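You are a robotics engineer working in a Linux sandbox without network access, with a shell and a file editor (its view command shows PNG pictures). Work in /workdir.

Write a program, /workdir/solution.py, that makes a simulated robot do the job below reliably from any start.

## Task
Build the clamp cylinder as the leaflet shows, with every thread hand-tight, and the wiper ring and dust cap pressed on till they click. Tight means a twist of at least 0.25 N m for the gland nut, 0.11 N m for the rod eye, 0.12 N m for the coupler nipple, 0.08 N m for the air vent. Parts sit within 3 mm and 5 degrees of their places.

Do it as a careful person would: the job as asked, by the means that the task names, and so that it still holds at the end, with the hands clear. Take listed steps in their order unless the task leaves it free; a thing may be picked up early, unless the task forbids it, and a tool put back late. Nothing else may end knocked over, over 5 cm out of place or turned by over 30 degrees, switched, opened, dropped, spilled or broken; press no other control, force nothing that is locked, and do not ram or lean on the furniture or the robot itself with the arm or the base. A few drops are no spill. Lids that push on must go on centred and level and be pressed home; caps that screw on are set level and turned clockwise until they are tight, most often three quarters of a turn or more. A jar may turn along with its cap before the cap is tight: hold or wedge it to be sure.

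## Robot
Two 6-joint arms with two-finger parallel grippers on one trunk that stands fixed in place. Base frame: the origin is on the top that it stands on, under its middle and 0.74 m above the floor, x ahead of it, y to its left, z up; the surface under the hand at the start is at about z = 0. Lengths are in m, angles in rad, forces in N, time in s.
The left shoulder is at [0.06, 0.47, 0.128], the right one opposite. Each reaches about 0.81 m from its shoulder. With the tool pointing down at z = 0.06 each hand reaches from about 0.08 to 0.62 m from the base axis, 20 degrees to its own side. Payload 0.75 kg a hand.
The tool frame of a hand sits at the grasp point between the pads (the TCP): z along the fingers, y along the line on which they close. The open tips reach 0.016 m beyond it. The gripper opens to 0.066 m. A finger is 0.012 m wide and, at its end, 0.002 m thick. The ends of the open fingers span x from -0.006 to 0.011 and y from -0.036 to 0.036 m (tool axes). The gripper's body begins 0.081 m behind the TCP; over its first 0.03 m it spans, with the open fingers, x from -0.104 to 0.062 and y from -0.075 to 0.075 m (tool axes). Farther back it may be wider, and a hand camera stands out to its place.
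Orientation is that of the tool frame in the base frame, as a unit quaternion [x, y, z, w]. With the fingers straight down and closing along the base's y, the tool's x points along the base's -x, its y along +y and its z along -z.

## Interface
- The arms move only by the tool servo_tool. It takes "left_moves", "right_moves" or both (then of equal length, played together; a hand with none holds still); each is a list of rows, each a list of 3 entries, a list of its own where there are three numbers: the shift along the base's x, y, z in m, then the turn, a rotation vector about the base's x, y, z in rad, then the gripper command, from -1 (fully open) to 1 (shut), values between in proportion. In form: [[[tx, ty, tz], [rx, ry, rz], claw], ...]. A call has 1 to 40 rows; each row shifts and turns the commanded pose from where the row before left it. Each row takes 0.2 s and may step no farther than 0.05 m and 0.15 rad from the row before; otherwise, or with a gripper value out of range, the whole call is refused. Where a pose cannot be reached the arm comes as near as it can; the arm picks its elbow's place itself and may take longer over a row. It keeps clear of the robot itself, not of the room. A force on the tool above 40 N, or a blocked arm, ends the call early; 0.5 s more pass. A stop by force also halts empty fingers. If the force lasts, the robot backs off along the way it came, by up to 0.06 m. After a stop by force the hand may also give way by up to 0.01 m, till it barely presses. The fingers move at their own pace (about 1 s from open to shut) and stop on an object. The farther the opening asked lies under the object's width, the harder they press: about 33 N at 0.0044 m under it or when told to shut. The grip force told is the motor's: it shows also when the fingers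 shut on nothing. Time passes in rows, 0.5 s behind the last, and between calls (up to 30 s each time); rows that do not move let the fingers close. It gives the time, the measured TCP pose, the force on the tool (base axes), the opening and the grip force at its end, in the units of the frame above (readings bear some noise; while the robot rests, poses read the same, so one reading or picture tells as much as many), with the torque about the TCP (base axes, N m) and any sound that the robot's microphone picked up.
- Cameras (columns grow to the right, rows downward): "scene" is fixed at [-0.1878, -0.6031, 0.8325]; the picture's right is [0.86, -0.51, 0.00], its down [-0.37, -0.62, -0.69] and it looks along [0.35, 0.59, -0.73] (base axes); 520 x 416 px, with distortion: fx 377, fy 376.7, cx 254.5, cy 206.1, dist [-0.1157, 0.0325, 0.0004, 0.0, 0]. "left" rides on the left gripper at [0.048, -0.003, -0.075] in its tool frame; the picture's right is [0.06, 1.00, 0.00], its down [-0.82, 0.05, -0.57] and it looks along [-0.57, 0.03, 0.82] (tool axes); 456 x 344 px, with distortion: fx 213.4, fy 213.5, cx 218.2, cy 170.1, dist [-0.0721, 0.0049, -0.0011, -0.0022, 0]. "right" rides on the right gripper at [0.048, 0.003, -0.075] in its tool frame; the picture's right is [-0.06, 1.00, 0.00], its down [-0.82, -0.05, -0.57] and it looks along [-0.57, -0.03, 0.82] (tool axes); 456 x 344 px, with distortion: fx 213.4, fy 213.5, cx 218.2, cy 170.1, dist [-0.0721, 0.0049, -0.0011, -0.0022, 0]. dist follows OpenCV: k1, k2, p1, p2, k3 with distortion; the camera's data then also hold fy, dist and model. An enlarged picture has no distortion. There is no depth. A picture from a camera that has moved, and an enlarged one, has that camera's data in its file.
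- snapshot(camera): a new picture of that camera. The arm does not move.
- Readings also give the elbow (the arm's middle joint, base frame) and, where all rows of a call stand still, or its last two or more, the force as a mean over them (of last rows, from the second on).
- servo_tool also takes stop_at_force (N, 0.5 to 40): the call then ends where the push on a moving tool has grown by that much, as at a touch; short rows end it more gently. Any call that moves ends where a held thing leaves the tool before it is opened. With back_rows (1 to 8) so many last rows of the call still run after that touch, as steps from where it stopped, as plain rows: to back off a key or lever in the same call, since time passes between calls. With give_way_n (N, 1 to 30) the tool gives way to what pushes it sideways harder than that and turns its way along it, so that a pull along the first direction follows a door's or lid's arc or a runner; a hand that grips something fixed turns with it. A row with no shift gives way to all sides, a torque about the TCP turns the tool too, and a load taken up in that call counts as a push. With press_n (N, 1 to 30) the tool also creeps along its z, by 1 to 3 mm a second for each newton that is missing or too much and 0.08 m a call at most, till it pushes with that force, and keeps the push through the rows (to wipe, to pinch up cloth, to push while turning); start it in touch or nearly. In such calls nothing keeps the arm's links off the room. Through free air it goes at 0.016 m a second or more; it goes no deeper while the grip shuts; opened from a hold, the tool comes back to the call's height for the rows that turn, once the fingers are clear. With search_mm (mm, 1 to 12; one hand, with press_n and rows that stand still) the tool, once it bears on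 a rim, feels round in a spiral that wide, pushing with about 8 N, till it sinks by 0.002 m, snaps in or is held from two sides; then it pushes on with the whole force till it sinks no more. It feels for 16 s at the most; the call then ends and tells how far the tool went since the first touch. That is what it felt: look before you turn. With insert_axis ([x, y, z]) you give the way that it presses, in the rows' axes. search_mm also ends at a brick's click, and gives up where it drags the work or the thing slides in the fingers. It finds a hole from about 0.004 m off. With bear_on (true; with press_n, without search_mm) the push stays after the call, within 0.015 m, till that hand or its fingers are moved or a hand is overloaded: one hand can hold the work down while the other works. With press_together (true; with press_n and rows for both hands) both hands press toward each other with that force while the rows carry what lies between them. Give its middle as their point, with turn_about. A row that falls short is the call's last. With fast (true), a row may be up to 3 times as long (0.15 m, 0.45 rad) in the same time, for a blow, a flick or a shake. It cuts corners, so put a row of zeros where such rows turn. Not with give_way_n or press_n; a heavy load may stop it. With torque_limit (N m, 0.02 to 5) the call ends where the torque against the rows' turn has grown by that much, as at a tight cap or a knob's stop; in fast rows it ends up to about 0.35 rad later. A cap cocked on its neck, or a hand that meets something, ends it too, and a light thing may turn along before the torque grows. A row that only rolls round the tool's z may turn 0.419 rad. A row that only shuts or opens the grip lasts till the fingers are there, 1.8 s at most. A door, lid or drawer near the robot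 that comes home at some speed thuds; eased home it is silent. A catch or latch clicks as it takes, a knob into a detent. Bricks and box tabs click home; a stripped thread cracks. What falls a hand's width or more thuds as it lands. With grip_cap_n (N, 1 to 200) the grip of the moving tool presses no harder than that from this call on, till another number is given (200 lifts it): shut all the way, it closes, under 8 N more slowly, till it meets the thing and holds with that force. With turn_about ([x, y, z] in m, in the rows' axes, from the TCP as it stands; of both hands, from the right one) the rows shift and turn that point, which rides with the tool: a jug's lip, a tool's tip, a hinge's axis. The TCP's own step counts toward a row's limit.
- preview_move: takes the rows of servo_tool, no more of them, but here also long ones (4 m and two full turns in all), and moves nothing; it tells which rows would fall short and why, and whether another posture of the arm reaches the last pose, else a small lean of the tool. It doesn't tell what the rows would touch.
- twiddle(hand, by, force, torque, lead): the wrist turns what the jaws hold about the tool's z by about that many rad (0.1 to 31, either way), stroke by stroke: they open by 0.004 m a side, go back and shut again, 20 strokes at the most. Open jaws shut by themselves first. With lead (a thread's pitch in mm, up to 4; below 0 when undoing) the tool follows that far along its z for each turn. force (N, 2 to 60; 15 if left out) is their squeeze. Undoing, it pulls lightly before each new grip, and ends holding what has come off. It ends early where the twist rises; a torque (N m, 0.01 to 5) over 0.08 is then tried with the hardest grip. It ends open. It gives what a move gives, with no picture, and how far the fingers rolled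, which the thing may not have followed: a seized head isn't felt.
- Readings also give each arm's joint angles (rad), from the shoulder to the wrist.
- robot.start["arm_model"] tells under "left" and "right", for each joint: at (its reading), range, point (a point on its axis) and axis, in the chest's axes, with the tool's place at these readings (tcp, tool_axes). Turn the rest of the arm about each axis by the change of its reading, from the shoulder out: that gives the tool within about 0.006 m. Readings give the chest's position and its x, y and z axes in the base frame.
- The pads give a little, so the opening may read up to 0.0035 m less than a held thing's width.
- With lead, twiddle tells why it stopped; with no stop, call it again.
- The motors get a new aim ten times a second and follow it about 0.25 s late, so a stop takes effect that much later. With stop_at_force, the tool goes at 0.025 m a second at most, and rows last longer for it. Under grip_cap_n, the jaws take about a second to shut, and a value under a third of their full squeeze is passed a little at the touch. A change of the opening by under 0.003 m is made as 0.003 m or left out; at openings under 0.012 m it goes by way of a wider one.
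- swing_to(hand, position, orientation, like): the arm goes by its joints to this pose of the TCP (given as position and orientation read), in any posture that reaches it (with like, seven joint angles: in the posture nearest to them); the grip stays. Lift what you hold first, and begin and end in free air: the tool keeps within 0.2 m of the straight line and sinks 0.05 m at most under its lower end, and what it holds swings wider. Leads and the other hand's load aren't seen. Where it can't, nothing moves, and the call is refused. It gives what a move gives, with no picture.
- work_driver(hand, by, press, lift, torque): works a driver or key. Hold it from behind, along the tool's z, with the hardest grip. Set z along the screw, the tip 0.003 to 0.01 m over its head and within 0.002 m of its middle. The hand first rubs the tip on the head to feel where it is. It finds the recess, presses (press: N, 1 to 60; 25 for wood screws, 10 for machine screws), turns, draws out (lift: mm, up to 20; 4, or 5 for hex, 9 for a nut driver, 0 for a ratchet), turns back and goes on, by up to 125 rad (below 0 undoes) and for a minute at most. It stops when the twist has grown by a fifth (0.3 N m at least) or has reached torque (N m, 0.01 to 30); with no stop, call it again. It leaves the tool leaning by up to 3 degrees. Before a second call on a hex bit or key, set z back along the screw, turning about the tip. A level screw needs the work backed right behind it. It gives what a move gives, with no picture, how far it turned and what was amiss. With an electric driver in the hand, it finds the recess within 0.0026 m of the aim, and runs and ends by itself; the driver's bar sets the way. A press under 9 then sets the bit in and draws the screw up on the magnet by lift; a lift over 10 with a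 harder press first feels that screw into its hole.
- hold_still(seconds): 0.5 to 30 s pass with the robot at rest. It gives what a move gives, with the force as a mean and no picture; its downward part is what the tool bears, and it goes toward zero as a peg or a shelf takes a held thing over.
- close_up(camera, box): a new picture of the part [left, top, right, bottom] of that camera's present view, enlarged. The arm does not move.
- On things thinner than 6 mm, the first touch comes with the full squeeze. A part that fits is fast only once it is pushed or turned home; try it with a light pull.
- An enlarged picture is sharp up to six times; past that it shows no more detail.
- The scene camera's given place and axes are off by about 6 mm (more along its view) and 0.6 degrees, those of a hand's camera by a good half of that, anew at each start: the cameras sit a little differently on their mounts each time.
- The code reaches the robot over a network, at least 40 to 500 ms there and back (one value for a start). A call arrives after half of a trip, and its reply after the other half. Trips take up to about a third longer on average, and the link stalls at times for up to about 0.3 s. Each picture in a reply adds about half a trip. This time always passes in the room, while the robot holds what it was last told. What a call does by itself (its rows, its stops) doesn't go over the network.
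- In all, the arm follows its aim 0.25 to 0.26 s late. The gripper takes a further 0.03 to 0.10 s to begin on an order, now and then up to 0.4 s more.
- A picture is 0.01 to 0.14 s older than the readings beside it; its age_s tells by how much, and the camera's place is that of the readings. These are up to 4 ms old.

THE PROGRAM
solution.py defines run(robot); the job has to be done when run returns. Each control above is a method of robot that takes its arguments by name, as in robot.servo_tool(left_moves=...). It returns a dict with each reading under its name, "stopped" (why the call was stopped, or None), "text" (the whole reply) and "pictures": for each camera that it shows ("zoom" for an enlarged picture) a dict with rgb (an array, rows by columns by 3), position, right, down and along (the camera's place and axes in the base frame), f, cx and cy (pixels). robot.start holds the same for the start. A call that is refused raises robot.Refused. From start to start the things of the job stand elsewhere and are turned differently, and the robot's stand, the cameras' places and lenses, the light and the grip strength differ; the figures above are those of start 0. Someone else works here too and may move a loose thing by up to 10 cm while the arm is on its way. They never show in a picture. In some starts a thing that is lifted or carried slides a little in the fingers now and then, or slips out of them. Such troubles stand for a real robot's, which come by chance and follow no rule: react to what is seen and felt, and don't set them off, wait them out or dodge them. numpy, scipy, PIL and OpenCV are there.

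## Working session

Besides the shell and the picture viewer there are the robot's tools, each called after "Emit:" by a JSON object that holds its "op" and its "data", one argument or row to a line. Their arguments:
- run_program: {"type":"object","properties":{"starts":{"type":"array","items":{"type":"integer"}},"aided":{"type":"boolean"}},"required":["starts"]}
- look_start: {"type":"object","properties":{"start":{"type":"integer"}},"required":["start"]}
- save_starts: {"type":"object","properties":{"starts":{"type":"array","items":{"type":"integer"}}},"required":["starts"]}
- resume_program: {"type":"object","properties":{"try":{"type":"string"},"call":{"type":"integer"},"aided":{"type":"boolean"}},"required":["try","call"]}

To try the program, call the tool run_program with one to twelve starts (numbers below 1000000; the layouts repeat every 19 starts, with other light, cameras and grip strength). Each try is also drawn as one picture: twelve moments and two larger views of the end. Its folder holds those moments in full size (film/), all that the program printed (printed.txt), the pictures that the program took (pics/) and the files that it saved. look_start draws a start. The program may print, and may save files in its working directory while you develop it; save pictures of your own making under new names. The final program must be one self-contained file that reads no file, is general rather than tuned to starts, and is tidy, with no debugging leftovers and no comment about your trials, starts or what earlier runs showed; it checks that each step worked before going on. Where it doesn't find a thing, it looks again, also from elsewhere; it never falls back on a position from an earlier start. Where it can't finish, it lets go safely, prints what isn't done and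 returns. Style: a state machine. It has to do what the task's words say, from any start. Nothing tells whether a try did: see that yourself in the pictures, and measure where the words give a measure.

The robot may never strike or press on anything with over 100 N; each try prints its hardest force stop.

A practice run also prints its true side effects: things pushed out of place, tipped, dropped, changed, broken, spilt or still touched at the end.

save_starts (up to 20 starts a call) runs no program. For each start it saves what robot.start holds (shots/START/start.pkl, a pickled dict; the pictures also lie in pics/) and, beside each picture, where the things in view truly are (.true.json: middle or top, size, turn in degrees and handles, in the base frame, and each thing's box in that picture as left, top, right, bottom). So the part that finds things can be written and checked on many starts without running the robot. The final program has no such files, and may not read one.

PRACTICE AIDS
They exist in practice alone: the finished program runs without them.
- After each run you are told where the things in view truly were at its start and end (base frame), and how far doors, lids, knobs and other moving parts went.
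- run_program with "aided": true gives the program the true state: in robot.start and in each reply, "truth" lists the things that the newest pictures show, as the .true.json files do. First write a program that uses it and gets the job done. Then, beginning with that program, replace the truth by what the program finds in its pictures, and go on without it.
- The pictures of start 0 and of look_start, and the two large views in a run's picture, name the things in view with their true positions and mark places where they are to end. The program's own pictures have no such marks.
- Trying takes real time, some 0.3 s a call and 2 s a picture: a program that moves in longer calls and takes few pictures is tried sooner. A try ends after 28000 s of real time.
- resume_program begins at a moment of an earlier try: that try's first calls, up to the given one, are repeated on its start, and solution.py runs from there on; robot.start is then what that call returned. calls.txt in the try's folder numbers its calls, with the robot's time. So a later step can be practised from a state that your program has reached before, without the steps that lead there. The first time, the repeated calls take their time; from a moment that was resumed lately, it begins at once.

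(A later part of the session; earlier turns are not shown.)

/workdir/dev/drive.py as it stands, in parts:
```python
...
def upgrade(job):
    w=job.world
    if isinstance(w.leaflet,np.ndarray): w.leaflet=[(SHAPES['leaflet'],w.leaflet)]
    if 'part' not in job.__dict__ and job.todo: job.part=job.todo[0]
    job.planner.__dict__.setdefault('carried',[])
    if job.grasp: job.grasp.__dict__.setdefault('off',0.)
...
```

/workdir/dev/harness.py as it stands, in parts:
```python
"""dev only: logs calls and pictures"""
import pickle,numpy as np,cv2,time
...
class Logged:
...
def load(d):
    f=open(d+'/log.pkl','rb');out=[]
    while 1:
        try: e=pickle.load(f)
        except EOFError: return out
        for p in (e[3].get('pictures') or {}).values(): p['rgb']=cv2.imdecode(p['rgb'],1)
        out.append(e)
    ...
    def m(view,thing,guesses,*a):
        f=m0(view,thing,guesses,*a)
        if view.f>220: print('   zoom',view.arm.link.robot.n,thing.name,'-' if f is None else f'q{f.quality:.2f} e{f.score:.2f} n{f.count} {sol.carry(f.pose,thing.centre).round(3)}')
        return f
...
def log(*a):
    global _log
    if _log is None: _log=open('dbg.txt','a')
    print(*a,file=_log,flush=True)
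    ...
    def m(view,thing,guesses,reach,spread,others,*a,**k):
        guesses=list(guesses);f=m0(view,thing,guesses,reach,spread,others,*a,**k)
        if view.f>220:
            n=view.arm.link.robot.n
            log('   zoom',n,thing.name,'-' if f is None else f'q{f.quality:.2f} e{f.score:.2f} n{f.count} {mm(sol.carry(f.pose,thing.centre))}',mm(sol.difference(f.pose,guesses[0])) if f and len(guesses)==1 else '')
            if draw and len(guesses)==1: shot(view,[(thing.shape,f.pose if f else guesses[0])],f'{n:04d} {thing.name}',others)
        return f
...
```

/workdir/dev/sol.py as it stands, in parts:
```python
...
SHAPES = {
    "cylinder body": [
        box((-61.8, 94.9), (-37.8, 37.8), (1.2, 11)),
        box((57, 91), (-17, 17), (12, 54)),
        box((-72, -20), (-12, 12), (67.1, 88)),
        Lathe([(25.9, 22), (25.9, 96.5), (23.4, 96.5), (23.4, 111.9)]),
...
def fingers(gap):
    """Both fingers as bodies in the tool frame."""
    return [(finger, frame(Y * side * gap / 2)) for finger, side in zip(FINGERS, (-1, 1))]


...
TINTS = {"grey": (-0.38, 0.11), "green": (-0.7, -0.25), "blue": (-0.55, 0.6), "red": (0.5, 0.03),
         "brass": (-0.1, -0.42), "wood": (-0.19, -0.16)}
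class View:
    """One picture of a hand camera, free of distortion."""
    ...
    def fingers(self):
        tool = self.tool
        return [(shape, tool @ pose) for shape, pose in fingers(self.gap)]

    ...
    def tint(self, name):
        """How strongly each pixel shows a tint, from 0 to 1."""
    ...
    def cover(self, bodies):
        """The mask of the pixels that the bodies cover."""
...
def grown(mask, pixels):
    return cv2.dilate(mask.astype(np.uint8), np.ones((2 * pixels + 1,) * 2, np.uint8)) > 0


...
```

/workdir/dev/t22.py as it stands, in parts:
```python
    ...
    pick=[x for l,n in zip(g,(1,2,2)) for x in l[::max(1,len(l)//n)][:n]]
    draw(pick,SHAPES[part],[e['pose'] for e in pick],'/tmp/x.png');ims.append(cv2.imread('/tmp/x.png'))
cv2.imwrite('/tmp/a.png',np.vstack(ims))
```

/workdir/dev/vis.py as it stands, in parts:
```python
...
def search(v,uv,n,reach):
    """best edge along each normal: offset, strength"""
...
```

Emit:
{"op": "resume_program", "data": {
  "try": "089_start918273",
  "call": 256
}}

```text
start 918273: the program ran to its end; ended at 1107 s after 248 calls; force stops 0; side effects: hc nipple is still touched; picture: runs/092_start918273/film.png
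truly, at the start (base frame, m): cylinder body middle [0.12, 0.099, 0.056], turned 79.0 degrees; piston rod middle [0.248, 0.113, 0.08], turned -116.0 degrees; stop tube middle [0.254, 0.195, 0.015], turned 157.0 degrees; return spring middle [0.199, 0.318, 0.027], turned 142.0 degrees; guide bush middle [0.286, 0.46, 0.011], turned 23.0 degrees; rod seal middle [0.097, 0.33, 0.004], turned 89.0 degrees; coupler nipple middle [0.11, -0.309, 0.011], turned -35.0 degrees; air vent middle [0.252, 0.038, 0.009], turned 62.0 degrees; dust cap middle [0.226, -0.218, 0.011], turned 9.0 degrees; gland nut middle [0.148, -0.065, 0.02], turned -61.0 degrees; wiper ring middle [0.263, -0.118, 0.006], turned 118.0 degrees; rod eye middle [-0.002, -0.296, 0.011], turned 94.0 degrees; leaflet middle [0.47, 0.273, 0.133], turned -89.0 degrees; fitting holder middle [0.1, -0.225, 0.01], turned -90.0 degrees
truly, at the end (base frame, m): cylinder body middle [0.12, 0.101, 0.056], turned 78.0 degrees; piston rod middle [0.248, 0.113, 0.08], turned -116.0 degrees; stop tube middle [0.254, 0.195, 0.015], turned 157.0 degrees; return spring middle [0.199, 0.318, 0.027], turned 142.0 degrees; rod seal middle [0.097, 0.33, 0.004], turned 89.0 degrees; coupler nipple middle [0.132, 0.162, 0.069], turned 180.0 degrees; air vent middle [0.105, 0.031, 0.095], turned 90.0 degrees; dust cap middle [0.226, -0.218, 0.011], turned 9.0 degrees; gland nut middle [0.148, -0.065, 0.02], turned -61.0 degrees; wiper ring middle [0.263, -0.118, 0.006], turned 118.0 degrees; rod eye middle [-0.002, -0.296, 0.011], turned 94.0 degrees; leaflet middle [0.47, 0.273, 0.133], turned -89.0 degrees; fitting holder middle [0.1, -0.225, 0.01], turned -90.0 degrees
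set_down: the coupler nipple is not where it was
pick: the coupler nipple is not where it was
pick: the coupler nipple is not where it was
pick: the coupler nipple is not where it was
```

```bash
cd /workdir/runs; d=$(ls -d 09* | tail -1); echo $d; head -40 $d/dbg.txt | cut -c1-200; grep "==\|!!" $d/dbg.txt | cut -c1-160
```

```text
092_start918273
   257 HELD coupler nipple False e [0.23, 0.23, 0.23, 0.22] n [275, 288] [-13.    0.   14.2] axis [996.8   0.  -80. ] change [0. 0. 0. 0. 0. 0.] of 150
== stop_over coupler nipple call 257 t442 [ 143.2 -361.6   43.7] tilt 68.2
   258 t465 servo r 22  [240.1 -14.6  60.3] F -4 -8 -0 Tz -0.06 roll -2.506 gap 65.5 0   
== set_down coupler nipple call 258 t465 [230.9 -29.8  41.6] tilt 90.2
   259 HELD coupler nipple False e [0.01, 0.01, 0.0, 0.0] n [295, 286] [-13.    0.   14.2] axis [996.8   0.  -80. ] change [0. 0. 0. 0. 0. 0.] of 150
   260 t480 servo r 3  [237.5 -12.9  44.1] F 1 1 2 Tz -0.04 roll -2.508 gap 65.5 0   
   261 t482 servo r 2  [237.  -14.5  34.2] F 1 0 3 Tz -0.01 roll -2.508 gap 65.5 0   
     settled True [-0.3  0.1  0.6  3.1  2.4 -0.3] -> [-0.3  0.1  0.6  3.1  2.4 -0.3] in 0
   262 t482 servo r 1  [236.9 -14.4  32.9] F 1 0 2 Tz 0.03 roll -2.508 gap 65.5 0   
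   263 t483 servo r 1  [236.9 -14.8  30.5] F 1 1 2 Tz 0.0 roll -2.508 gap 65.5 0   
   264 t484 servo r 1  [236.9 -15.1  27.4] F 1 -0 2 Tz 0.01 roll -2.508 gap 65.5 0   
   265 t485 servo r 2  [235.4 -17.9  25.9] F -2 -6 0 Tz -0.09 roll -2.508 gap 41.3 0   
   266 t487 servo r 8  [235.2 -19.2  57.3] F 1 -0 -3 Tz 0.04 roll -2.501 gap 41.3 0   
   zoom 267 coupler nipple q0.00 e0.00 n315 [243.2 -18.9  11. ] 
!! TROUBLE set_down the coupler nipple is not where it was
== recover coupler nipple call 267 t487 
   268 t488 servo r 2  [235.3 -19.5  59. ] F -1 -2 -2 Tz 0.07 roll -2.499 gap 41.3 0   
   269 t490 servo r 6  [235.  -19.3  87.1] F -0 -0 -4 Tz 0.03 roll -2.496 gap 41.3 0   
== choose coupler nipple call 269 t490 
   270 t493 servo r 9  [165.7 -39.2 310.4] F 1 -1 -3 Tz 0.08 roll -2.026 gap 41.3 0   
   zoom 272 coupler nipple q0.39 e0.40 n47 [243.6 110.6  10.8] 
   zoom 272 stop tube - 
   zoom 272 wiper ring - 
   zoom 272 rod eye q0.16 e0.38 n91 [241.1 122.   10.9] 
   zoom 273 coupler nipple q0.66 e0.31 n146 [ 173.9 -360.6   11. ] 
   zoom 273 stop tube q0.31 e0.18 n107 [ 174. -357.   15.] [-0.   3.7 -0.   0.6 -0.3 -0.2]
   zoom 273 wiper ring q0.28 e0.14 n156 [ 170.9 -367.     5.9] [-2.7  1.  -0.1  3.  -0.8 -0.2]
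   zoom 273 rod eye q0.27 e0.13 n225 [ 166.7 -366.3   10.8] 
   zoom 274 coupler nipple q0.53 e0.14 n151 [129.6  28.7  20. ] 
   zoom 274 stop tube q0.06 e0.12 n95 [130.1  33.2  15. ] [ 1.1  7.1  0.   1.5 -0.9  0.1]
   zoom 274 wiper ring q0.38 e0.17 n72 [122.7  38.2   6.1] [-4.8 10.5  0.  -0.1 -0.1 -0. ]
   zoom 274 rod eye q0.50 e0.22 n122 [117.5  41.7  10.9] 
   275 t503 servo r 16  [ 145.  -115.8  316.3] F 1 6 3 Tz 0.07 roll -0.513 gap 41.3 0   
   277 t510 servo r 29  [166.9 -42.3 321.1] F -3 -6 -4 Tz 0.08 roll 2.566 gap 41.3 0   
   zoom 279 coupler nipple q0.18 e0.52 n20 [270.5 153.9  20. ] 
   zoom 279 stop tube q0.29 e0.60 n31 [269.4 155.   15. ] [ 3.   0.5  0.   1.8  2.9 -0.2]
   zoom 279 wiper ring q0.01 e0.08 n72 [270.3 150.1   6.1] [ 1.8 -8.6  0.  -0.  -0.1 -0. ]
   zoom 279 rod eye q0.27 e0.14 n88 [273.6 160.2  10.9] 
   zoom 280 coupler nipple q0.37 e0.12 n136 [598.3 -71.6  11.1] 
   zoom 280 stop tube q0.14 e0.06 n96 [608.1 -73.5  15. ] [ 7.7 -6.3  0.   0.1 -0.   0. ]
== stop_over coupler nipple call 257 t442 [ 143.2 -361.6   43.7] tilt 68.2
== set_down coupler nipple call 258 t465 [230.9 -29.8  41.6] tilt 90.2
!! TROUBLE set_down the coupler nipple is not where it was
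== recover coupler nipple call 267 t487 
== choose coupler nipple call 269 t490 
== pick coupler nipple call 297 t558 [ 96.  335.5   3.5] tilt 44.7
!! TROUBLE pick the coupler nipple is not where it was
== recover coupler nipple call 300 t576 
== choose coupler nipple call 302 t583 
== pick coupler nipple call 362 t757 [ 95.5 333.9   3.5] tilt 43.7
!! TROUBLE pick the coupler nipple is not where it was
== recover coupler nipple call 365 t775 
== choose coupler nipple call 367 t782 
== pick coupler nipple call 424 t949 [100.8 304.7  30.8] tilt 131.9
!! TROUBLE pick the coupler nipple is not where it was
== recover coupler nipple call 427 t968 
== choose coupler nipple call 429 t974 
== pick coupler nipple call 443 t1009 [ 175.9 -338.    11. ] tilt 90.0
== stop_over coupler nipple call 451 t1028 [ 176.2 -340.6   50.9] tilt 91.8
== set_down coupler nipple call 452 t1035 [309.5 -34.1  42. ] tilt 90.4
== choose coupler nipple call 462 t1046 [309.3 -34.1  11. ] tilt 90.0
== pick coupler nipple call 462 t1046 [309.3 -34.1  11. ] tilt 90.0
== stop_over coupler nipple call 470 t1059 [308.4 -36.7  41.9] tilt 89.8
== set_down coupler nipple call 471 t1064 [213.7  13.1  33.6] tilt 1.5
== choose coupler nipple call 481 t1074 [217.    9.8   0. ] tilt 0.0
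== pick coupler nipple call 481 t1074 [217.    9.8   0. ] tilt 0.0
== approach coupler nipple call 496 t1097 [218.2  13.7  39. ] tilt 0.6
== insert coupler nipple call 499 t1101 [127.  158.9  71.3] tilt 0.7
== fasten coupler nipple call 504 t1107 [128.3 160.2  50. ] tilt 0.5
```

```bash
cd /workdir/runs/092_start918273; grep "zoom.*nipple q\(0.[5-9]\|1\)\|== pick" dbg.txt | cut -c1-120; cd /workdir/dev; python3 - <<'E'
from harness import *
import re
L=load('/workdir/runs/092_start918273');ims=[]
want={int(m[1]):m[2] for l in open('/workdir/runs/092_start918273/dbg.txt') if (m:=re.search(r'zoom (\d+) coupler nipple (q(0.[6-9]|1).*?\])',l))}
for n,name,a,r in L:
    if n in want and n<446:
        im=r['pictures']['zoom']['rgb'][:,:,::-1].copy();cv2.putText(im,f'{n} {want[n]}',(4,18),0,.55,(255,255,0),2);ims.append(cv2.resize(im,None,fx=.7,fy=.7))
ims+= [0*ims[0]]*(-len(ims)%5);cv2.imwrite('/tmp/x.png',np.vstack([np.hstack(ims[i:i+5]) for i in range(0,len(ims),5)]))
E
```

```text
   zoom 273 coupler nipple q0.66 e0.31 n146 [ 173.9 -360.6   11. ] 
   zoom 274 coupler nipple q0.53 e0.14 n151 [129.6  28.7  20. ] 
   zoom 281 coupler nipple q0.71 e0.31 n141 [ 175.1 -360.1   10.9] 
   zoom 285 coupler nipple q1.03 e0.61 n18 [213.   99.9  20. ] 
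   zoom 289 coupler nipple q0.63 e0.45 n50 [245.7 112.4  10.9] 
   zoom 296 coupler nipple q0.98 e0.42 n34 [245.9 114.2  11. ] 
   zoom 297 coupler nipple q0.92 e0.40 n151 [ 96.9 321.5  17.7] 
== pick coupler nipple call 297 t558 [ 96.  335.5   3.5] tilt 44.7
   zoom 311 coupler nipple q0.71 e0.54 n24 [240.4  49.6  11. ] 
   zoom 317 coupler nipple q0.60 e0.20 n160 [ 174.7 -354.6   20. ] 
   zoom 318 coupler nipple q0.54 e0.28 n175 [131.5  29.2  20.1] 
   zoom 322 coupler nipple q0.94 e0.47 n33 [245.4 114.7  11.1] 
   zoom 323 coupler nipple q0.80 e0.36 n155 [ 96.4 319.9  18.2] 
   zoom 342 coupler nipple q0.51 e0.18 n32 [544.3 -64.4  10.8] 
   zoom 345 coupler nipple q0.93 e0.55 n25 [133.  -88.6  10.9] 
   zoom 346 coupler nipple q0.67 e0.40 n36 [246.3 111.5  10.9] 
   zoom 351 coupler nipple q0.55 e0.23 n72 [446.3 -96.7  10.9] 
   zoom 361 coupler nipple q0.94 e0.36 n38 [244.9 111.   11. ] 
   zoom 362 coupler nipple q0.86 e0.39 n158 [ 96.6 320.1  17.8] 
== pick coupler nipple call 362 t757 [ 95.5 333.9   3.5] tilt 43.7
   zoom 365 coupler nipple q0.50 e0.12 n256 [ 92.5 329.6  23.6] 
   zoom 370 coupler nipple q0.68 e0.24 n70 [113.3 173.9  11. ] 
   zoom 373 coupler nipple q0.51 e0.24 n35 [246.5 110.1  11. ] 
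   zoom 382 coupler nipple q0.54 e0.18 n159 [ 175.4 -354.5   19.9] 
   zoom 386 coupler nipple q0.96 e0.45 n38 [245.7 113.5  11. ] 
   zoom 387 coupler nipple q0.81 e0.26 n127 [ 96.  319.6  16.8] 
   zoom 405 coupler nipple q0.63 e0.27 n21 [540.  -60.3  10.8] 
   zoom 413 coupler nipple q0.51 e0.23 n77 [445.8 -93.5  10.9] 
   zoom 423 coupler nipple q1.03 e0.47 n39 [245.8 114.   11. ] 
   zoom 424 coupler nipple q0.91 e0.34 n127 [ 94.9 318.4  17.4] 
== pick coupler nipple call 424 t949 [100.8 304.7  30.8] tilt 131.9
   zoom 432 coupler nipple q1.03 e0.39 n44 [244.5 113.2  11. ] 
   zoom 442 coupler nipple q0.52 e0.49 n52 [244.  113.   10.8] 
   zoom 443 coupler nipple q1.02 e0.59 n161 [ 174.8 -358.    11.1] 
== pick coupler nipple call 443 t1009 [ 175.9 -338.    11. ] tilt 90.0
   zoom 445 coupler nipple q0.96 e0.41 n328 [ 175.6 -358.6   11.8] 
   zoom 462 coupler nipple q0.99 e0.45 n325 [289.4 -34.   10.9] 
== pick coupler nipple call 462 t1046 [309.3 -34.1  11. ] tilt 90.0
   zoom 464 coupler nipple q1.18 e0.70 n273 [287.1 -33.4   9.6] 
   zoom 481 coupler nipple q1.46 e0.83 n241 [217.2   9.6  19.6] 
== pick coupler nipple call 481 t1074 [217.    9.8   0. ] tilt 0.0
   zoom 484 coupler nipple q1.18 e0.65 n242 [217.7  11.8  20.4] 
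```

View /tmp/x.png

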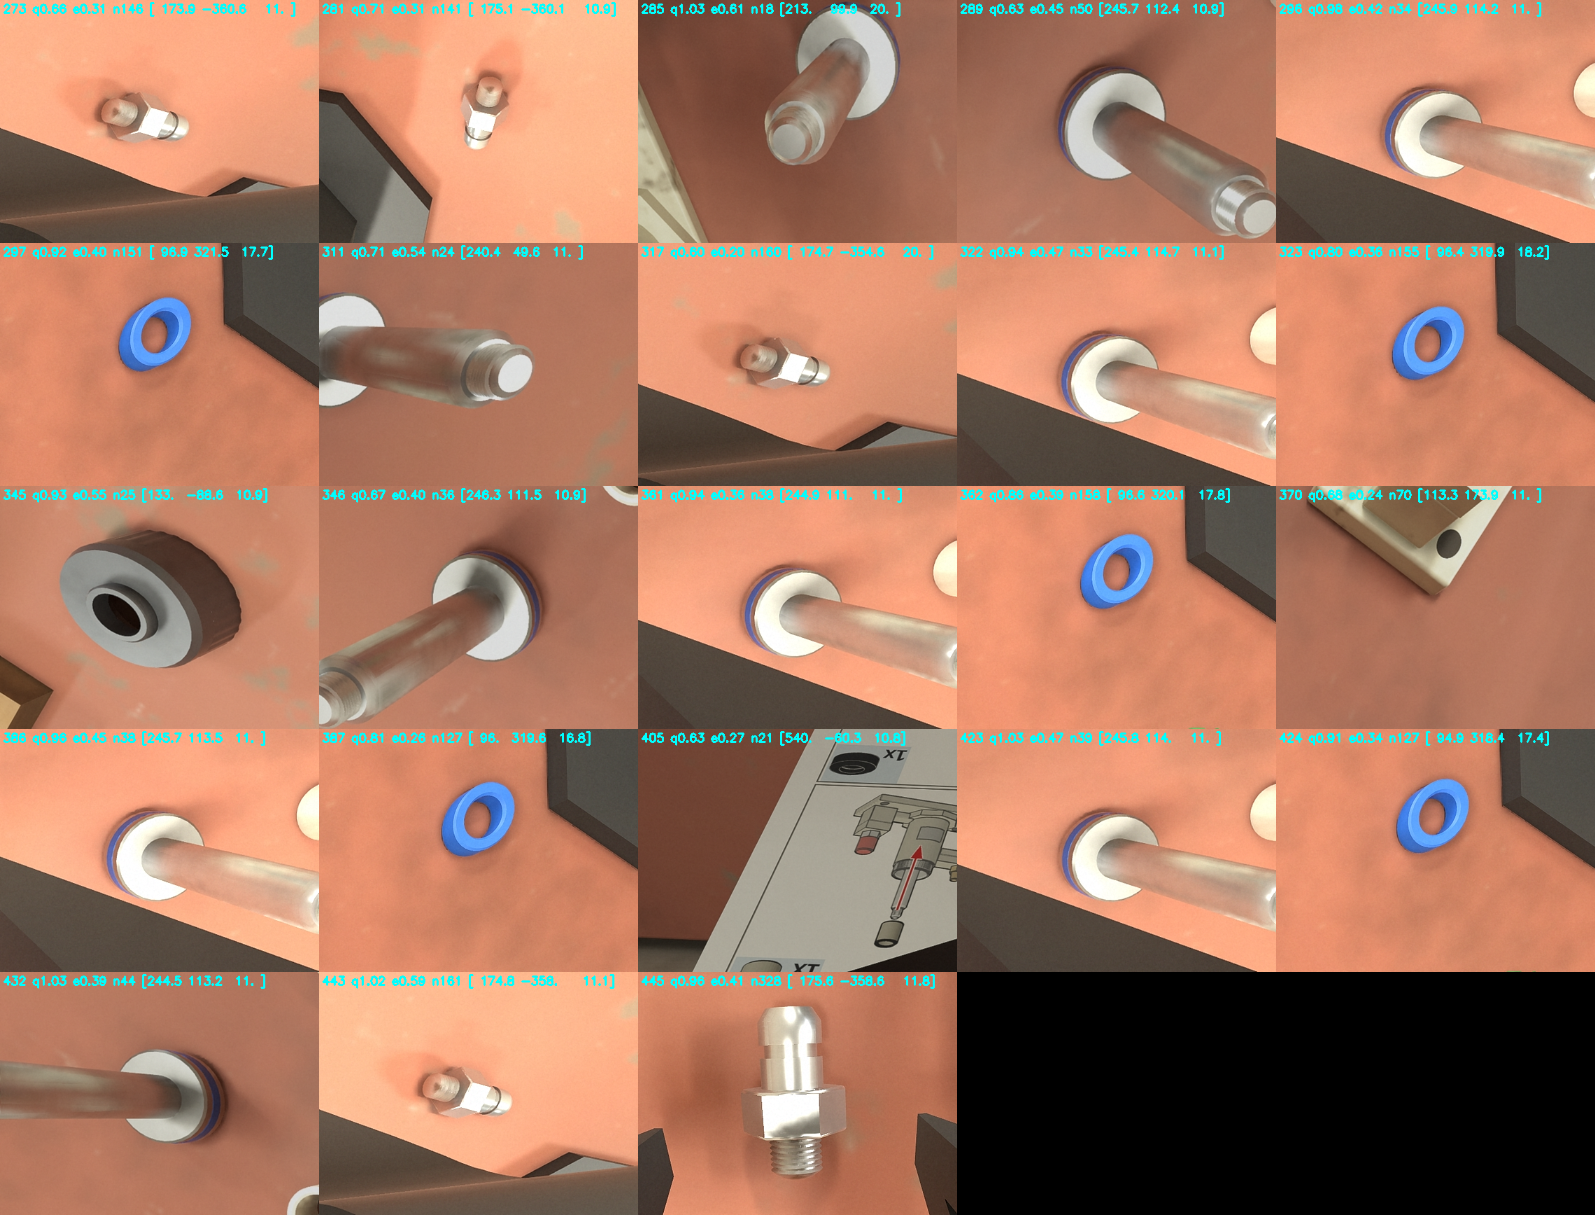

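```bash
cd /workdir/dev; cat > t65.py <<'E'
from drive import *
import collections,os
out=collections.defaultdict(list)
for d in sorted(glob.glob('../runs/0[6-9]*')):
    ck=sorted(glob.glob(d+'/ck_00*choose*.pkl'))
    if not ck or not os.path.exists(d+'/log.pkl'): continue
    try: n,job,nm=pickle.load(open(ck[0],'rb'))
    except Exception as e: continue
    upgrade(job);w=job.world;f=open(d+'/log.pkl','rb')
    for t in w.things: t.shape=SHAPES[t.name]
    while 1:
        try: k,name,a,r=pickle.load(f)
        except EOFError: break
        if k>n: break
        w.link.last.update(r)
        if name!='snapshot' or k%3: continue
        p=r['pictures'][a['camera']];p['rgb']=cv2.imdecode(p['rgb'],1);v=View(p,w.arms[a['camera']=='right'])
        pure=np.array(TINTS['grey']);al=v.colour@pure/(pure@pure);g=(v.tint('grey')>.5)&~grown(v.cover(v.fingers()),4)
        for t in w.things:
            if t.pose is None or t.tint not in('grey','blue'): continue
            m=(v.cover([t.body])>0)
            if (m&g).sum()>60: out[t.name].append((*np.percentile(al[m&g],[50,90]),(m&g).sum()/m.sum()))
for k,v in out.items():
    v=np.array(v);print(k,len(v),'median',np.percentile(v[:,0],[0,5,50,95,100]).round(2),'p90',np.percentile(v[:,1],[50,95,100]).round(2),'share',np.percentile(v[:,2],[50,90]).round(2))
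E
time python3 t65.py; cat t58.py | head -40; ls -d ../runs/0[5-9]* | while read d; do [ -f $d/log.pkl ] && grep -qs FUMBLE $d/dbg.txt && echo -n "$(basename $d) "; done
```

```text
cylinder body 288 median [0.66 0.88 0.96 1.06 1.17] p90 [1.06 1.18 1.28] share [0.93 0.99]
coupler nipple 193 median [0.78 0.82 0.91 1.   1.11] p90 [1.09 1.2  1.36] share [0.68 0.8 ]
piston rod 192 median [0.69 0.78 0.89 1.05 1.1 ] p90 [1.1  1.19 1.29] share [0.62 0.81]
stop tube 167 median [0.62 0.79 0.88 0.97 1.01] p90 [1.01 1.09 1.18] share [0.84 0.95]
rod eye 179 median [0.74 0.88 0.98 1.07 1.13] p90 [1.09 1.19 1.23] share [0.77 0.88]
gland nut 204 median [0.75 0.96 1.14 1.19 1.23] p90 [1.18 1.23 1.26] share [0.75 0.86]
wiper ring 181 median [0.62 0.71 0.8  0.97 1.07] p90 [0.97 1.07 1.14] share [0.53 0.62]
rod seal 38 median [0.86 0.99 2.11 2.45 2.49] p90 [2.35 2.73 2.75] share [0.31 0.94]
import sys,pickle,glob;sys.path.insert(0,'/workdir/dev')
from drive import *
class V(View):
    def __init__(s,r):
        class A: 
            table_colour=r['table'];gap=r['gap']
            def q_of(s,p): return None
        View.__init__(s,dict(rgb=cv2.imdecode(r['jpg'],1),f=r['f'],cx=r['middle'][0],cy=r['middle'][1]),A());s.r=r
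    tool=property(lambda s:s.r['tool']);pose=property(lambda s:s.r['cam'])
P={p.name:p for p in parts_in_order()}
def tinge(v,p,pose,others):
    px=v.outline(p.shape,pose,others)[1].astype(int)
    return (round(float(grown(v.tint(p.tint)>float(sys.argv[1]),int(sys.argv[2]))[px[:,1],px[:,0]].mean()),2) if len(px) else None,len(px))
if __name__=='__main__':
  R={}
  for d in sorted(glob.glob('/workdir/runs/06[19]_*')):
    f=open(d+'/fits.pkl','rb');seen={}
    while 1:
        try: r=pickle.load(f)
        except EOFError: break
        if ' mounted ' in r['name']: seen[r['name'][13:]]=r
    for nm,r in seen.items():
        v=V(r);o=[(SHAPES[n],Q) for n,Q in r['others'] if n]
        _,px,nn=v.outline(P[nm].shape,r['pose'],o)
        R.setdefault(nm,[]).append(tinge(v,P[nm],r['pose'],o)+(round(float(v.agreement(px,nn,np.zeros((1,2)),0)[0]),2) if len(px) else 0,))
  for k in R: print(k,sorted(x[0] or 0 for x in R[k]))
  R={}
  for run in ('061_start2001','061_start2003','061_start2005','061_start2008','061_start2010'):
    L={e[0]:e for e in load('/workdir/runs/'+run)}
    for nm in 'cap tube spring bush seal'.split():
        k,job,_=pickle.load(open(sorted(glob.glob(f'/workdir/runs/{run}/ck_*choose_{nm}.pkl'))[0],'rb'));w=job.world;p=job.todo[0]
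        v=View(L[k][3]['pictures']['zoom'],job.arm)
        p.put_on(w.base,frame(p.port+Z*p.seat));R.setdefault(nm,[]).append(tinge(v,p,p.pose,w.near(v,p,p.middle)))
  for k in R: print('absent',k,R[k])
052_start75 052_start89 053_start92 066_start1 066_start12 066_start16 066_start3 066_start5 067_start11 067_start14 067_start18 067_start2 067_start7 069_start2012 069_start2017 069_start2018 069_start2020 070_start2017 070_start2018 070_start3001 070_start3002 070_start3003 070_start3004 072_start3001 072_start3005 072_start3006 072_start3007 072_start3008 072_start3009 072_start3010 072_start3011 082_start4016 082_start4019 082_start4022 082_start4030 085_start4016 085_start4018 085_start4022 085_start4030 086_start4012 086_start4015 086_start4016 086_start4020 086_start4023 086_start4029 
real	0m10.100s
user	0m8.109s
sys	0m0.794s
```

```bash
cd /workdir; cat src/50_view.py; cat solution.py | head -30
```

```text
# ---------------------------------------------------------------- pictures

# Colours as log(red / green) and log(blue / green), less those of the table.
TINTS = {"grey": (-0.38, 0.11), "green": (-0.7, -0.25), "blue": (-0.55, 0.6), "red": (0.5, 0.03),
         "brass": (-0.1, -0.42), "wood": (-0.19, -0.16)}


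class View:
    """One picture of a hand camera, free of distortion."""

    def __init__(self, picture, arm):
        rgb = np.asarray(picture["rgb"])
        self.f, self.middle = picture["f"], np.array([picture["cx"], picture["cy"]])
        self.size = np.array(rgb.shape[1::-1])
        if "dist" in picture:
            lens = np.array([[self.f, 0, self.middle[0]], [0, picture["fy"], self.middle[1]], Z])
            ideal = np.array([[self.f, 0, self.middle[0]], [0, self.f, self.middle[1]], Z])
            rgb = cv2.undistort(rgb, lens, np.array(picture["dist"], float), None, ideal)
        self.rgb = rgb
        self.tones = cv2.GaussianBlur(np.sqrt(rgb.astype(np.float32) / 255), (0, 0), 0.8)
        self.arm, self.q, self.gap = arm, arm.q_of(picture), arm.gap
        self.slopes, self.tints = {}, {}
        logs = np.log(cv2.GaussianBlur(rgb.astype(np.float32), (0, 0), 0.8) + 4)
        colour = logs[..., ::2] - logs[..., 1:2]
        reddish = (abs(colour - [0.5, -0.17]) < 0.24).all(-1) & (rgb[..., 0] > 70)
        if "dist" in picture and reddish.mean() > 0.08:
            arm.table_colour = np.median(colour[reddish], axis=0)
        self.colour = (colour - arm.table_colour).astype(np.float32)

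    @property
    def tool(self):
        return self.arm.tool_at(self.q)

    @property
    def pose(self):
        return self.tool @ self.arm.mount

    def fingers(self):
        tool = self.tool
        return [(shape, tool @ pose) for shape, pose in fingers(self.gap)]

    def project(self, points):
        seen = carry(inverse(self.pose), points)
        return seen[..., :2] / np.maximum(seen[..., 2:], 2 * MM) * self.f + self.middle

    def rays(self, pixels):
        slopes = (np.asarray(pixels, float) - self.middle) / self.f
        return np.concatenate([slopes, np.ones_like(slopes[..., :1])], -1) @ self.pose[:3, :3].T

    def on_level(self, pixels, height):
        """Where the rays through some pixels meet a level plane."""
        rays, eye = self.rays(pixels), self.pose[:3, 3]
        return eye + rays * (height - eye[2]) / np.minimum(rays[..., 2:], -1e-3)

    def pixel_size(self, point):
        return carry(inverse(self.pose), point)[2] / self.f

    def contains(self, pixels, margin=4):
        return ((pixels > margin) & (pixels < self.size - 1 - margin)).all(-1)

    def tint(self, name):
        """How strongly each pixel shows a tint, from 0 to 1."""
        if name not in self.tints:
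            if name == "table":
                strength = np.clip(2 - norm(self.colour, axis=-1) / 0.1, 0, 1)
            else:
                pure = np.array(TINTS[name])
                along = self.colour @ pure / (pure @ pure)
                aside = abs(self.colour @ [-pure[1], pure[0]]) / (pure @ pure)
                strength = np.clip((along - 0.3) / 0.45, 0, 1) \
                    * np.clip((0.65 - aside / np.maximum(along, 0.3)) / 0.25, 0, 1)
            self.tints[name] = strength.astype(np.float32)
        return self.tints[name]

    def cover(self, bodies):
        """The mask of the pixels that the bodies cover."""
        mask = np.zeros(self.size[::-1], np.uint8)
        to_camera = inverse(self.pose)
        for shape, pose in bodies:
            for solid in shape:
                points = carry(pose, solid.points)
                points = points[carry(to_camera, points)[:, 2] > 5 * MM]
                if len(points) > 2 and not solid.cut:
                    corners = self.project(points).clip(-2e4, 2e4).round().astype(np.int32)
                    cv2.fillConvexPoly(mask, cv2.convexHull(corners), 1)
        return mask

    def outline(self, shape, pose, others=()):
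        """The visible edge points of a body, with their pixels and normals."""
        eye = self.pose[:3, 3]
        spacing = max(1.2 * MM, 6 * self.pixel_size(pose[:3, 3]))
        edges = [solid.edges(carry(inverse(pose), eye), spacing) for solid in shape]
        points, directions = map(np.vstack, zip(*edges))
        points, directions = carry(pose, points), directions @ pose[:3, :3].T
        pixels = self.project(points)
        tangents = self.project(points + directions * 0.1 * MM) - pixels
        shown = self.contains(pixels)
        shown[shown] = ~hidden(points[shown], eye, [(shape, pose), *self.fingers(), *others])
        return points[shown], pixels[shown], unit(tangents[shown] @ [[0, 1], [-1, 0]])

    def find_edges(self, pixels, normals, reach):
        """The offset of the best edge along each normal, and its weight."""
        half = int(np.ceil(2 * reach)) + 3
        offsets = np.arange(-half, half + 1) * 0.5
        profiles = 0
        for aside in (-1.5, 0, 1.5):
            probes = ((pixels + aside * normals @ [[0, 1], [-1, 0]])[:, None]
                      + normals[:, None] * offsets[:, None]).astype(np.float32)
            profiles = profiles + cv2.remap(self.tones, probes, None, cv2.INTER_LINEAR,
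                                            borderMode=cv2.BORDER_REPLICATE) / 3
        slope = norm(profiles[:, 2:] - profiles[:, :-2], axis=2)
        before, here, after = slope[:, :-2], slope[:, 1:-1], slope[:, 2:]
        offsets = offsets[2:-2]
        merit = ((here >= after) & (here > before)) * np.minimum(here, 0.06) \
            * np.exp(-0.5 * (offsets / (0.6 * reach)) ** 2)
        best = np.arange(len(pixels)), merit.argmax(1)
        bow = np.minimum(before[best] - 2 * here[best] + after[best], -1e-9)
        weights = np.clip((here[best] - 0.008) / 0.03, 0, 1) * (merit[best] > 0)
        shifts = np.clip(0.25 * (before[best] - after[best]) / bow, -0.5, 0.5)
        return offsets[best[1]] + shifts, weights

    def agreement(self, pixels, normals, shifts, blur):
        """For each shift, how well the picture's edges run along an outline (up to 1)."""
        if blur not in self.slopes:
            tones = cv2.GaussianBlur(self.tones, (0, 0), blur) if blur else self.tones
            dx, dy = (cv2.Sobel(tones, cv2.CV_32F, *d) * np.hypot(1, blur) / 8 for d in ((1, 0), (0, 1)))
            self.slopes[blur] = np.dstack([(dx * dx).sum(2), (dx * dy).sum(2), (dy * dy).sum(2)])
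        probes = (shifts[:, None] + pixels).astype(np.float32)
        xx, xy, yy = np.moveaxis(cv2.remap(self.slopes[blur], probes, None, cv2.INTER_LINEAR), -1, 0)
        u, v = normals.T
        across = np.maximum(xx * u * u + 2 * xy * u * v + yy * v * v, 0)
        energy = xx + yy + 1e-9
        return ((2 * (across / energy) ** 2 - 0.75) / 1.25 * energy / (energy + 0.012 ** 2)).mean(1)

    def filling(self, tint, body, others, shifts):
        """For each shift, how well a tint fills a body's silhouette and ends there (up to 1)."""
        inside, blocked = self.cover([body]), self.cover([*self.fingers(), *others])
        width = max(2.5, 0.14 * np.sqrt(inside.sum()))
        around = cv2.distanceTransform(1 - inside, cv2.DIST_L2, 3)
        means = []
        for mask in (inside > 0, (around > 1) & (around < 1 + width)):
            pixels = np.argwhere(mask & (blocked == 0))[:, ::-1]
            if len(pixels) < 10:
                return np.zeros(len(shifts))
            pixels = pixels[np.linspace(0, len(pixels) - 1, 199).astype(int)]
            probes = (shifts[:, None] + pixels).astype(np.float32)
            means.append(cv2.remap(self.tint(tint), probes, None, cv2.INTER_NEAREST).mean(1))
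        return means[0] - means[1]


class Fit:
    """A body's pose, drawn onto the edges in a view.

    The spread tells how far the pose may be from the first guess: shifts along
    and turns about the given axes.
    """

    def __init__(self, view, shape, guess, spread, others=(), axes=np.eye(3), reach=2 * MM):
        self.view, self.pose, self.score, self.count = view, guess, 0.0, 0
        scale = max(min(view.pixel_size(carry(guess, solid.centre)) for solid in shape), 0.02 * MM)
        prior = np.kron(np.eye(2), axes.T) / np.array(spread)[:, None]
        fine = max(1.5, 0.4 * MM / scale)
        for reach in np.geomspace(max(reach / scale, 2 * fine), fine, 5):
            points, pixels, normals = view.outline(shape, self.pose, others)
            if len(points) < 12:
                self.score = 0.0
                return
            offsets, weights = view.find_edges(pixels, normals, reach)
            jacobian = self.jacobian(points, normals)
            step, drift = np.zeros(6), prior @ difference(self.pose, guess)
            for _ in range(4):
                misses = jacobian @ step - offsets
                trust = weights / (1 + (4 * misses / reach) ** 2) / (0.8 * reach) ** 2
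                self.hessian = jacobian.T @ (jacobian * trust[:, None])
                self.gradient = jacobian.T @ (trust * misses)
                change = np.linalg.solve(self.hessian + prior.T @ prior,
                                         -self.gradient - prior.T @ (drift + prior @ step))
                step += change
            self.gradient += self.hessian @ change
            self.pose = nudged(self.pose, step)
        _, self.pixels, normals = view.outline(shape, self.pose, others)
        self.count = len(self.pixels)
        if self.count:
            self.score = view.agreement(self.pixels, normals, np.zeros((1, 2)), 0)[0]

    def tinged(self, tint):
        """The share of the outline that runs by a tint."""
        u, v = self.pixels.astype(int).T
        return grown(self.view.tint(tint) > 0.5, 3)[v, u].mean()

    def jacobian(self, points, normals):
        """How a nudge of the pose moves the edge points along their normals."""
        camera = self.view.pose
        seen = carry(inverse(camera), points)
        pulls = np.c_[normals, -(normals * seen[:, :2]).sum(1) / seen[:, 2]]
        pulls = pulls * self.view.f / seen[:, 2:] @ camera[:3, :3].T
        return np.c_[pulls, np.cross(points - self.pose[:3, 3], pulls)]
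import sys; sys.path.insert(0,'/workdir/dev')
from drive import *
def pre(j): j.look_at_load()
def run(robot): drive(robot,'091_start918273/256',pre=pre,stop=lambda j,n:n=='fasten')
```

```bash
cd /workdir; cat src/60_things.py
```

```text
# ---------------------------------------------------------------- things and their recognition

SURE = 0.85     # the quality of a fit that leaves no doubt


class Thing:
    """A thing of the job.  It is at a spot, on a parent (thing or arm), or lost.

    It can rest on the table at each of its tilts, in degrees and the likeliest first;
    at a tilt below 0 it lies on its edge.  Once lost, it may also lean on something.
    """

    def __init__(self, name, tint, tilts=(0,), turned=False, clarity=0.78):
        self.name, self.tint, self.shape = name, tint, SHAPES[name]
        self.clarity = np.resize(clarity, 2)    # how well it usually shows, standing and lying
        self.twists = [np.eye(4)]               # turns about its axis that are easily mistaken
        self.points = skin(self.shape, 4 * MM)
        low, high = self.points.min(0), self.points.max(0)
        self.centre, self.size = (low + high) / 2, high - low
        self.slender = bool(self.size[2] > 3 * self.size[0])
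        self.tilts, self.turned = np.radians(tilts), turned
        self.spot = self.parent = self.local = None
        self.last_seen, self.trust, self.may_lean = None, 0.0, False

    def __str__(self):
        return self.name

    @property
    def pose(self):
        if self.parent is not None:
            return None if self.parent.pose is None else self.parent.pose @ self.local
        return self.spot.pose if self.spot else None

    @property
    def middle(self):
        return carry(self.pose, self.centre)

    @property
    def body(self):
        return self.shape, self.pose

    def put_at(self, pose):
        self.spot, self.parent = Spot(pose), None

    def may_have_slid(self):
        """Gives it a new spot, for which the earlier sightings do not count."""
        self.put_at(self.pose)

    def put_on(self, parent, local):
        self.spot, self.parent, self.local = None, parent, local
        self.trust, self.may_lean = 1.0, False

    def lose(self):
        self.last_seen, self.trust, self.may_lean = self.middle, 0.0, self.slender
        self.spot = self.parent = None

    def resting(self, middle, yaw, tilt):
        """Its pose on the table with its middle over a point."""
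        rotation = rot(Z * yaw) @ rot(X * abs(tilt)) @ rot(Z * PI / 2 * (tilt < 0))
        position = middle - rotation @ self.centre
        position[2] = -(self.points @ rotation[2]).min() if tilt else 0
        return frame(position, rotation)

    def leans(self, pose):
        return self.may_lean and abs(abs(self.tilts) - angle_between(pose[:3, 2], Z)).min() > 0.11

    def off_prop(self, pose, others):
        """If it leans, how far it is from just touching some bodies, with its upper half if it is slender."""
        points = self.points[self.points[:, 2] >= self.slender * self.centre[2]]
        return abs(clearance(carry(pose, points), others)) if self.leans(pose) else 0.0

    def ways_to_rest(self, view, pixel, floor=0.0):
        """The resting poses that show its middle at a pixel, or a point nearer its foot if it is slender."""
        shares, tilts = [1] + [0.15] * self.slender, self.tilts[:1 if self.last_seen is None else None]
        if self.may_lean:
            shares += [0.55] * self.slender
            tilts = np.r_[tilts, np.radians([18, 32, 46, 62, 80] + [115, 135, 155] * (not self.slender))]
        for share, tilt in itertools.product(shares, tilts):
            alike = self.turned and abs(np.sin(tilt)) < 0.1
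            for yaw in [0] if alike else np.arange(20) * PI / 10:
                pose = self.resting(np.zeros(3), yaw, tilt)
                point = carry(pose, share * self.centre)
                yield frame(view.on_level(pixel, floor + point[2]) - point) @ pose

    def levelled(self, pose):
        """The resting pose nearest to a measured one."""
        tilt = angle_between(pose[:3, 2], Z)
        tilt = tilt if self.leans(pose) else self.tilts[np.argmin(abs(abs(self.tilts) - tilt))]
        yaw = heading(pose[:3, 2]) + PI / 2 if abs(np.sin(tilt)) > 0.1 else heading(pose[:3, 0])
        return self.resting(carry(pose, self.centre), yaw, tilt)


class Part(Thing):
    """A thing to be mounted, with heights in mm.

    The pads hold it at its waist, and the finger tips reach deeper by depth.
    Its foot goes down over the port, past the rims, to where it enters; from
    there it falls, is pushed, or is screwed to its seat.  Where a pinch is too
    weak for the push, the finger tips press on it from above, tips apart.
    """

    def __init__(self, name, tint, tilts, waist, depth, width, rims, entry, seat, port=(0, 0),
                 flats=0, clarity=0.78, squeeze=200, push=0, clicks=False, torque=0, pitch=0, tips=0):
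        super().__init__(name, tint, tilts, not flats, clarity)
        self.waist, self.depth, self.width = waist * MM, depth * MM, width * MM
        self.rims, self.entry, self.seat = np.array(rims) * MM, entry * MM, seat * MM
        self.guided = self.rims[0] - (25 if self.slender else 5) * MM   # lower down, it cannot topple
        self.port = np.r_[port[:2], 0] * MM
        self.flats, self.squeeze = flats, squeeze
        self.push, self.clicks, self.torque, self.pitch = push, clicks, torque, pitch * MM
        self.tips, self.sinks = tips * MM, entry - seat > 20
        self.play = (15 if self.sinks else 4 if push and not torque else 2.5) * MM
        self.twists += [spin(PI / 6)] * (flats == 6)

    def between_pads(self, local):
        """From where to where it reaches across the jaws, given its pose in the tool frame."""
        points = carry(local, self.points)
        points = points[abs(points[:, 0]) < max(14 * MM, abs(points[:, 0]).min() + 8 * MM)]
        across = points[points[:, 2] < max(TIP + 2 * MM, points[:, 2].min() + MM), 1]
        return across.min(), across.max()


def parts_in_order():
    return [
        Part("air vent", "brass", (90, 0, 180), 14, 2.5, 17, [88], 84, 79.7, VENT_PORT,
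             flats=6, clarity=0.66, torque=0.08, pitch=0.8),
        Part("coupler nipple", "grey", (90, 102.6, 0, 180), 15.5, 3, 22, [54], 48, 43.2, NIPPLE_PORT,
             flats=6, clarity=0.58, torque=0.12, pitch=1.3),
        Part("dust cap", "red", (0, 180, 90), 12, 5, 23, [84], 70, 65, NIPPLE_PORT,
             clicks=True, tips=11.5),
        Part("piston rod", "grey", (0, 95), 96, 6, 18, [112], 25, 24.5, clarity=0.63),
        Part("stop tube", "grey", (0, 90), 15, 6, 26, [183.5, 166], 104, 44.5),
        Part("return spring", "green", (0, 90), 26, 6, 35.4, [183.5, 112], 95, 44.5,
             clarity=(0.78, 0.55), squeeze=15),
        Part("guide bush", "brass", (0, 180, 77), 18, 5, 46, [183.5, 166, 112], 103, 98),
        Part("rod seal", "blue", (0, 90), 4, 2, 30, [183.5, 166], 122, 120, push=10, tips=22),
        Part("gland nut", "grey", (0, 180, 90), 14, 6, 58, [183.5, 137, 120, 112], 105.5, 99.4,
             torque=0.25, pitch=1.5),
        Part("wiper ring", "grey", (0, 180, 90), 6, 2.5, 35, [183.5, 159], 135, 131,
             clicks=True, tips=23.5),
        Part("rod eye", "grey", (97, 0, -82), 35, 9, 16, [183.5], 175.5, 170.3,
             flats=2, clarity=0.66, push=20, torque=0.11, pitch=1.25)]


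def square(half, steps):
    return grid(*[np.linspace(-half, half, 2 * steps + 1)] * 2)


def match(view, thing, guesses, reach, spread, others, expected=()):
    """The best fit of a thing at any expected pose or up to reach pixels from any guess.

    Its quality, about 1 for a true fit, joins the evidence of colour and edges.
    """
    def slide(pose, half, steps, edges):
        shifts = square(half, steps)
        merit = view.filling(thing.tint, (thing.shape, pose), others, shifts)
        if edges:
            _, pixels, normals = view.outline(thing.shape, pose, others)
            if len(pixels):
                merit = merit + view.agreement(pixels, normals, shifts, round(half / steps))
        middle = carry(pose, thing.centre)
        moved = view.on_level(view.project(middle) + shifts[merit.argmax()], middle[2])
        return merit.max(), frame(moved - middle) @ pose

    def propped(pose, half):
        """Swings a leaning thing about the line of sight and toward it, until it meets edges and a prop."""
        ray = unit(pose[:3, 3] - view.pose[:3, 3])
        for toward, sway in ((0, 0.25), (1, 0.6), (0, 0.12), (1, 0.12)):
            axis = unit(np.cross(ray, pose[:3, 2])) if toward else ray
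            swung = [slide(thing.levelled(nudged(pose, np.r_[0, 0, 0, axis * angle])), half, 6, True)
                     for angle in np.linspace(-sway, sway, 13)]
            pose = max(swung, key=lambda f: f[0] - 12 * thing.off_prop(f[1], others))[1]
        return pose

    guesses = [pose for pose in guesses if thing.off_prop(pose, others) < thing.size.max() / 5]
    found = sorted((slide(pose, reach, 8, thing.may_lean) for pose in guesses), key=lambda f: -f[0])
    best = None
    for pose in [*expected] + [pose for merit, pose in found[:4] if merit > max(0.15, found[0][0] - 0.2)]:
        half = max(reach / 5, 3 * MM / view.pixel_size(carry(pose, thing.centre)))
        pose = propped(pose, half) if thing.leans(pose) else slide(pose, half, 6, True)[1]
        loose = np.maximum(spread, np.array([0, 0, 3 * MM, 0.04, 0.04, 0]) * thing.leans(pose))
        fit = Fit(view, thing.shape, pose, loose, others, reach=max(2 * MM, thing.size.max() / 25))
        filling = view.filling(thing.tint, (thing.shape, fit.pose), others, np.zeros((1, 2)))[0]
        fit.quality = np.sqrt(max(filling, 0) * max(fit.score, 0)) / thing.clarity[int(abs(pose[2, 2]) < 0.9)]
        fit.quality -= 10 * max(0, thing.off_prop(fit.pose, others) - 3 * MM)
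        if best is None or fit.quality > best.quality:
            best = fit
    return best


def best_fit(view, shape, guesses, spread, others, enough, axes=np.eye(3)):
    """The best fit from the guesses, which come with the likeliest first; ever less is enough."""
    fits = []
    for guess in guesses:
        fits.append(Fit(view, shape, guess, spread, others, axes, 3 * MM))
        best = max(fits, key=lambda fit: fit.score + 0.06 * (fit is fits[0]))
        if best.score > enough:
            break
        enough = max(0.4, enough - 0.015)
    return best


def blobs(mask):
    """The pixels of each patch of a mask, the largest first."""
    count, labels = cv2.connectedComponents(mask.astype(np.uint8))
    sizes = np.bincount(labels.ravel())
    return [np.argwhere(labels == i)[:, ::-1]
            for i in sorted(range(1, count), key=lambda i: -sizes[i]) if sizes[i] > 20]


def grown(mask, pixels):
    return cv2.dilate(mask.astype(np.uint8), np.ones((2 * pixels + 1,) * 2, np.uint8)) > 0
```

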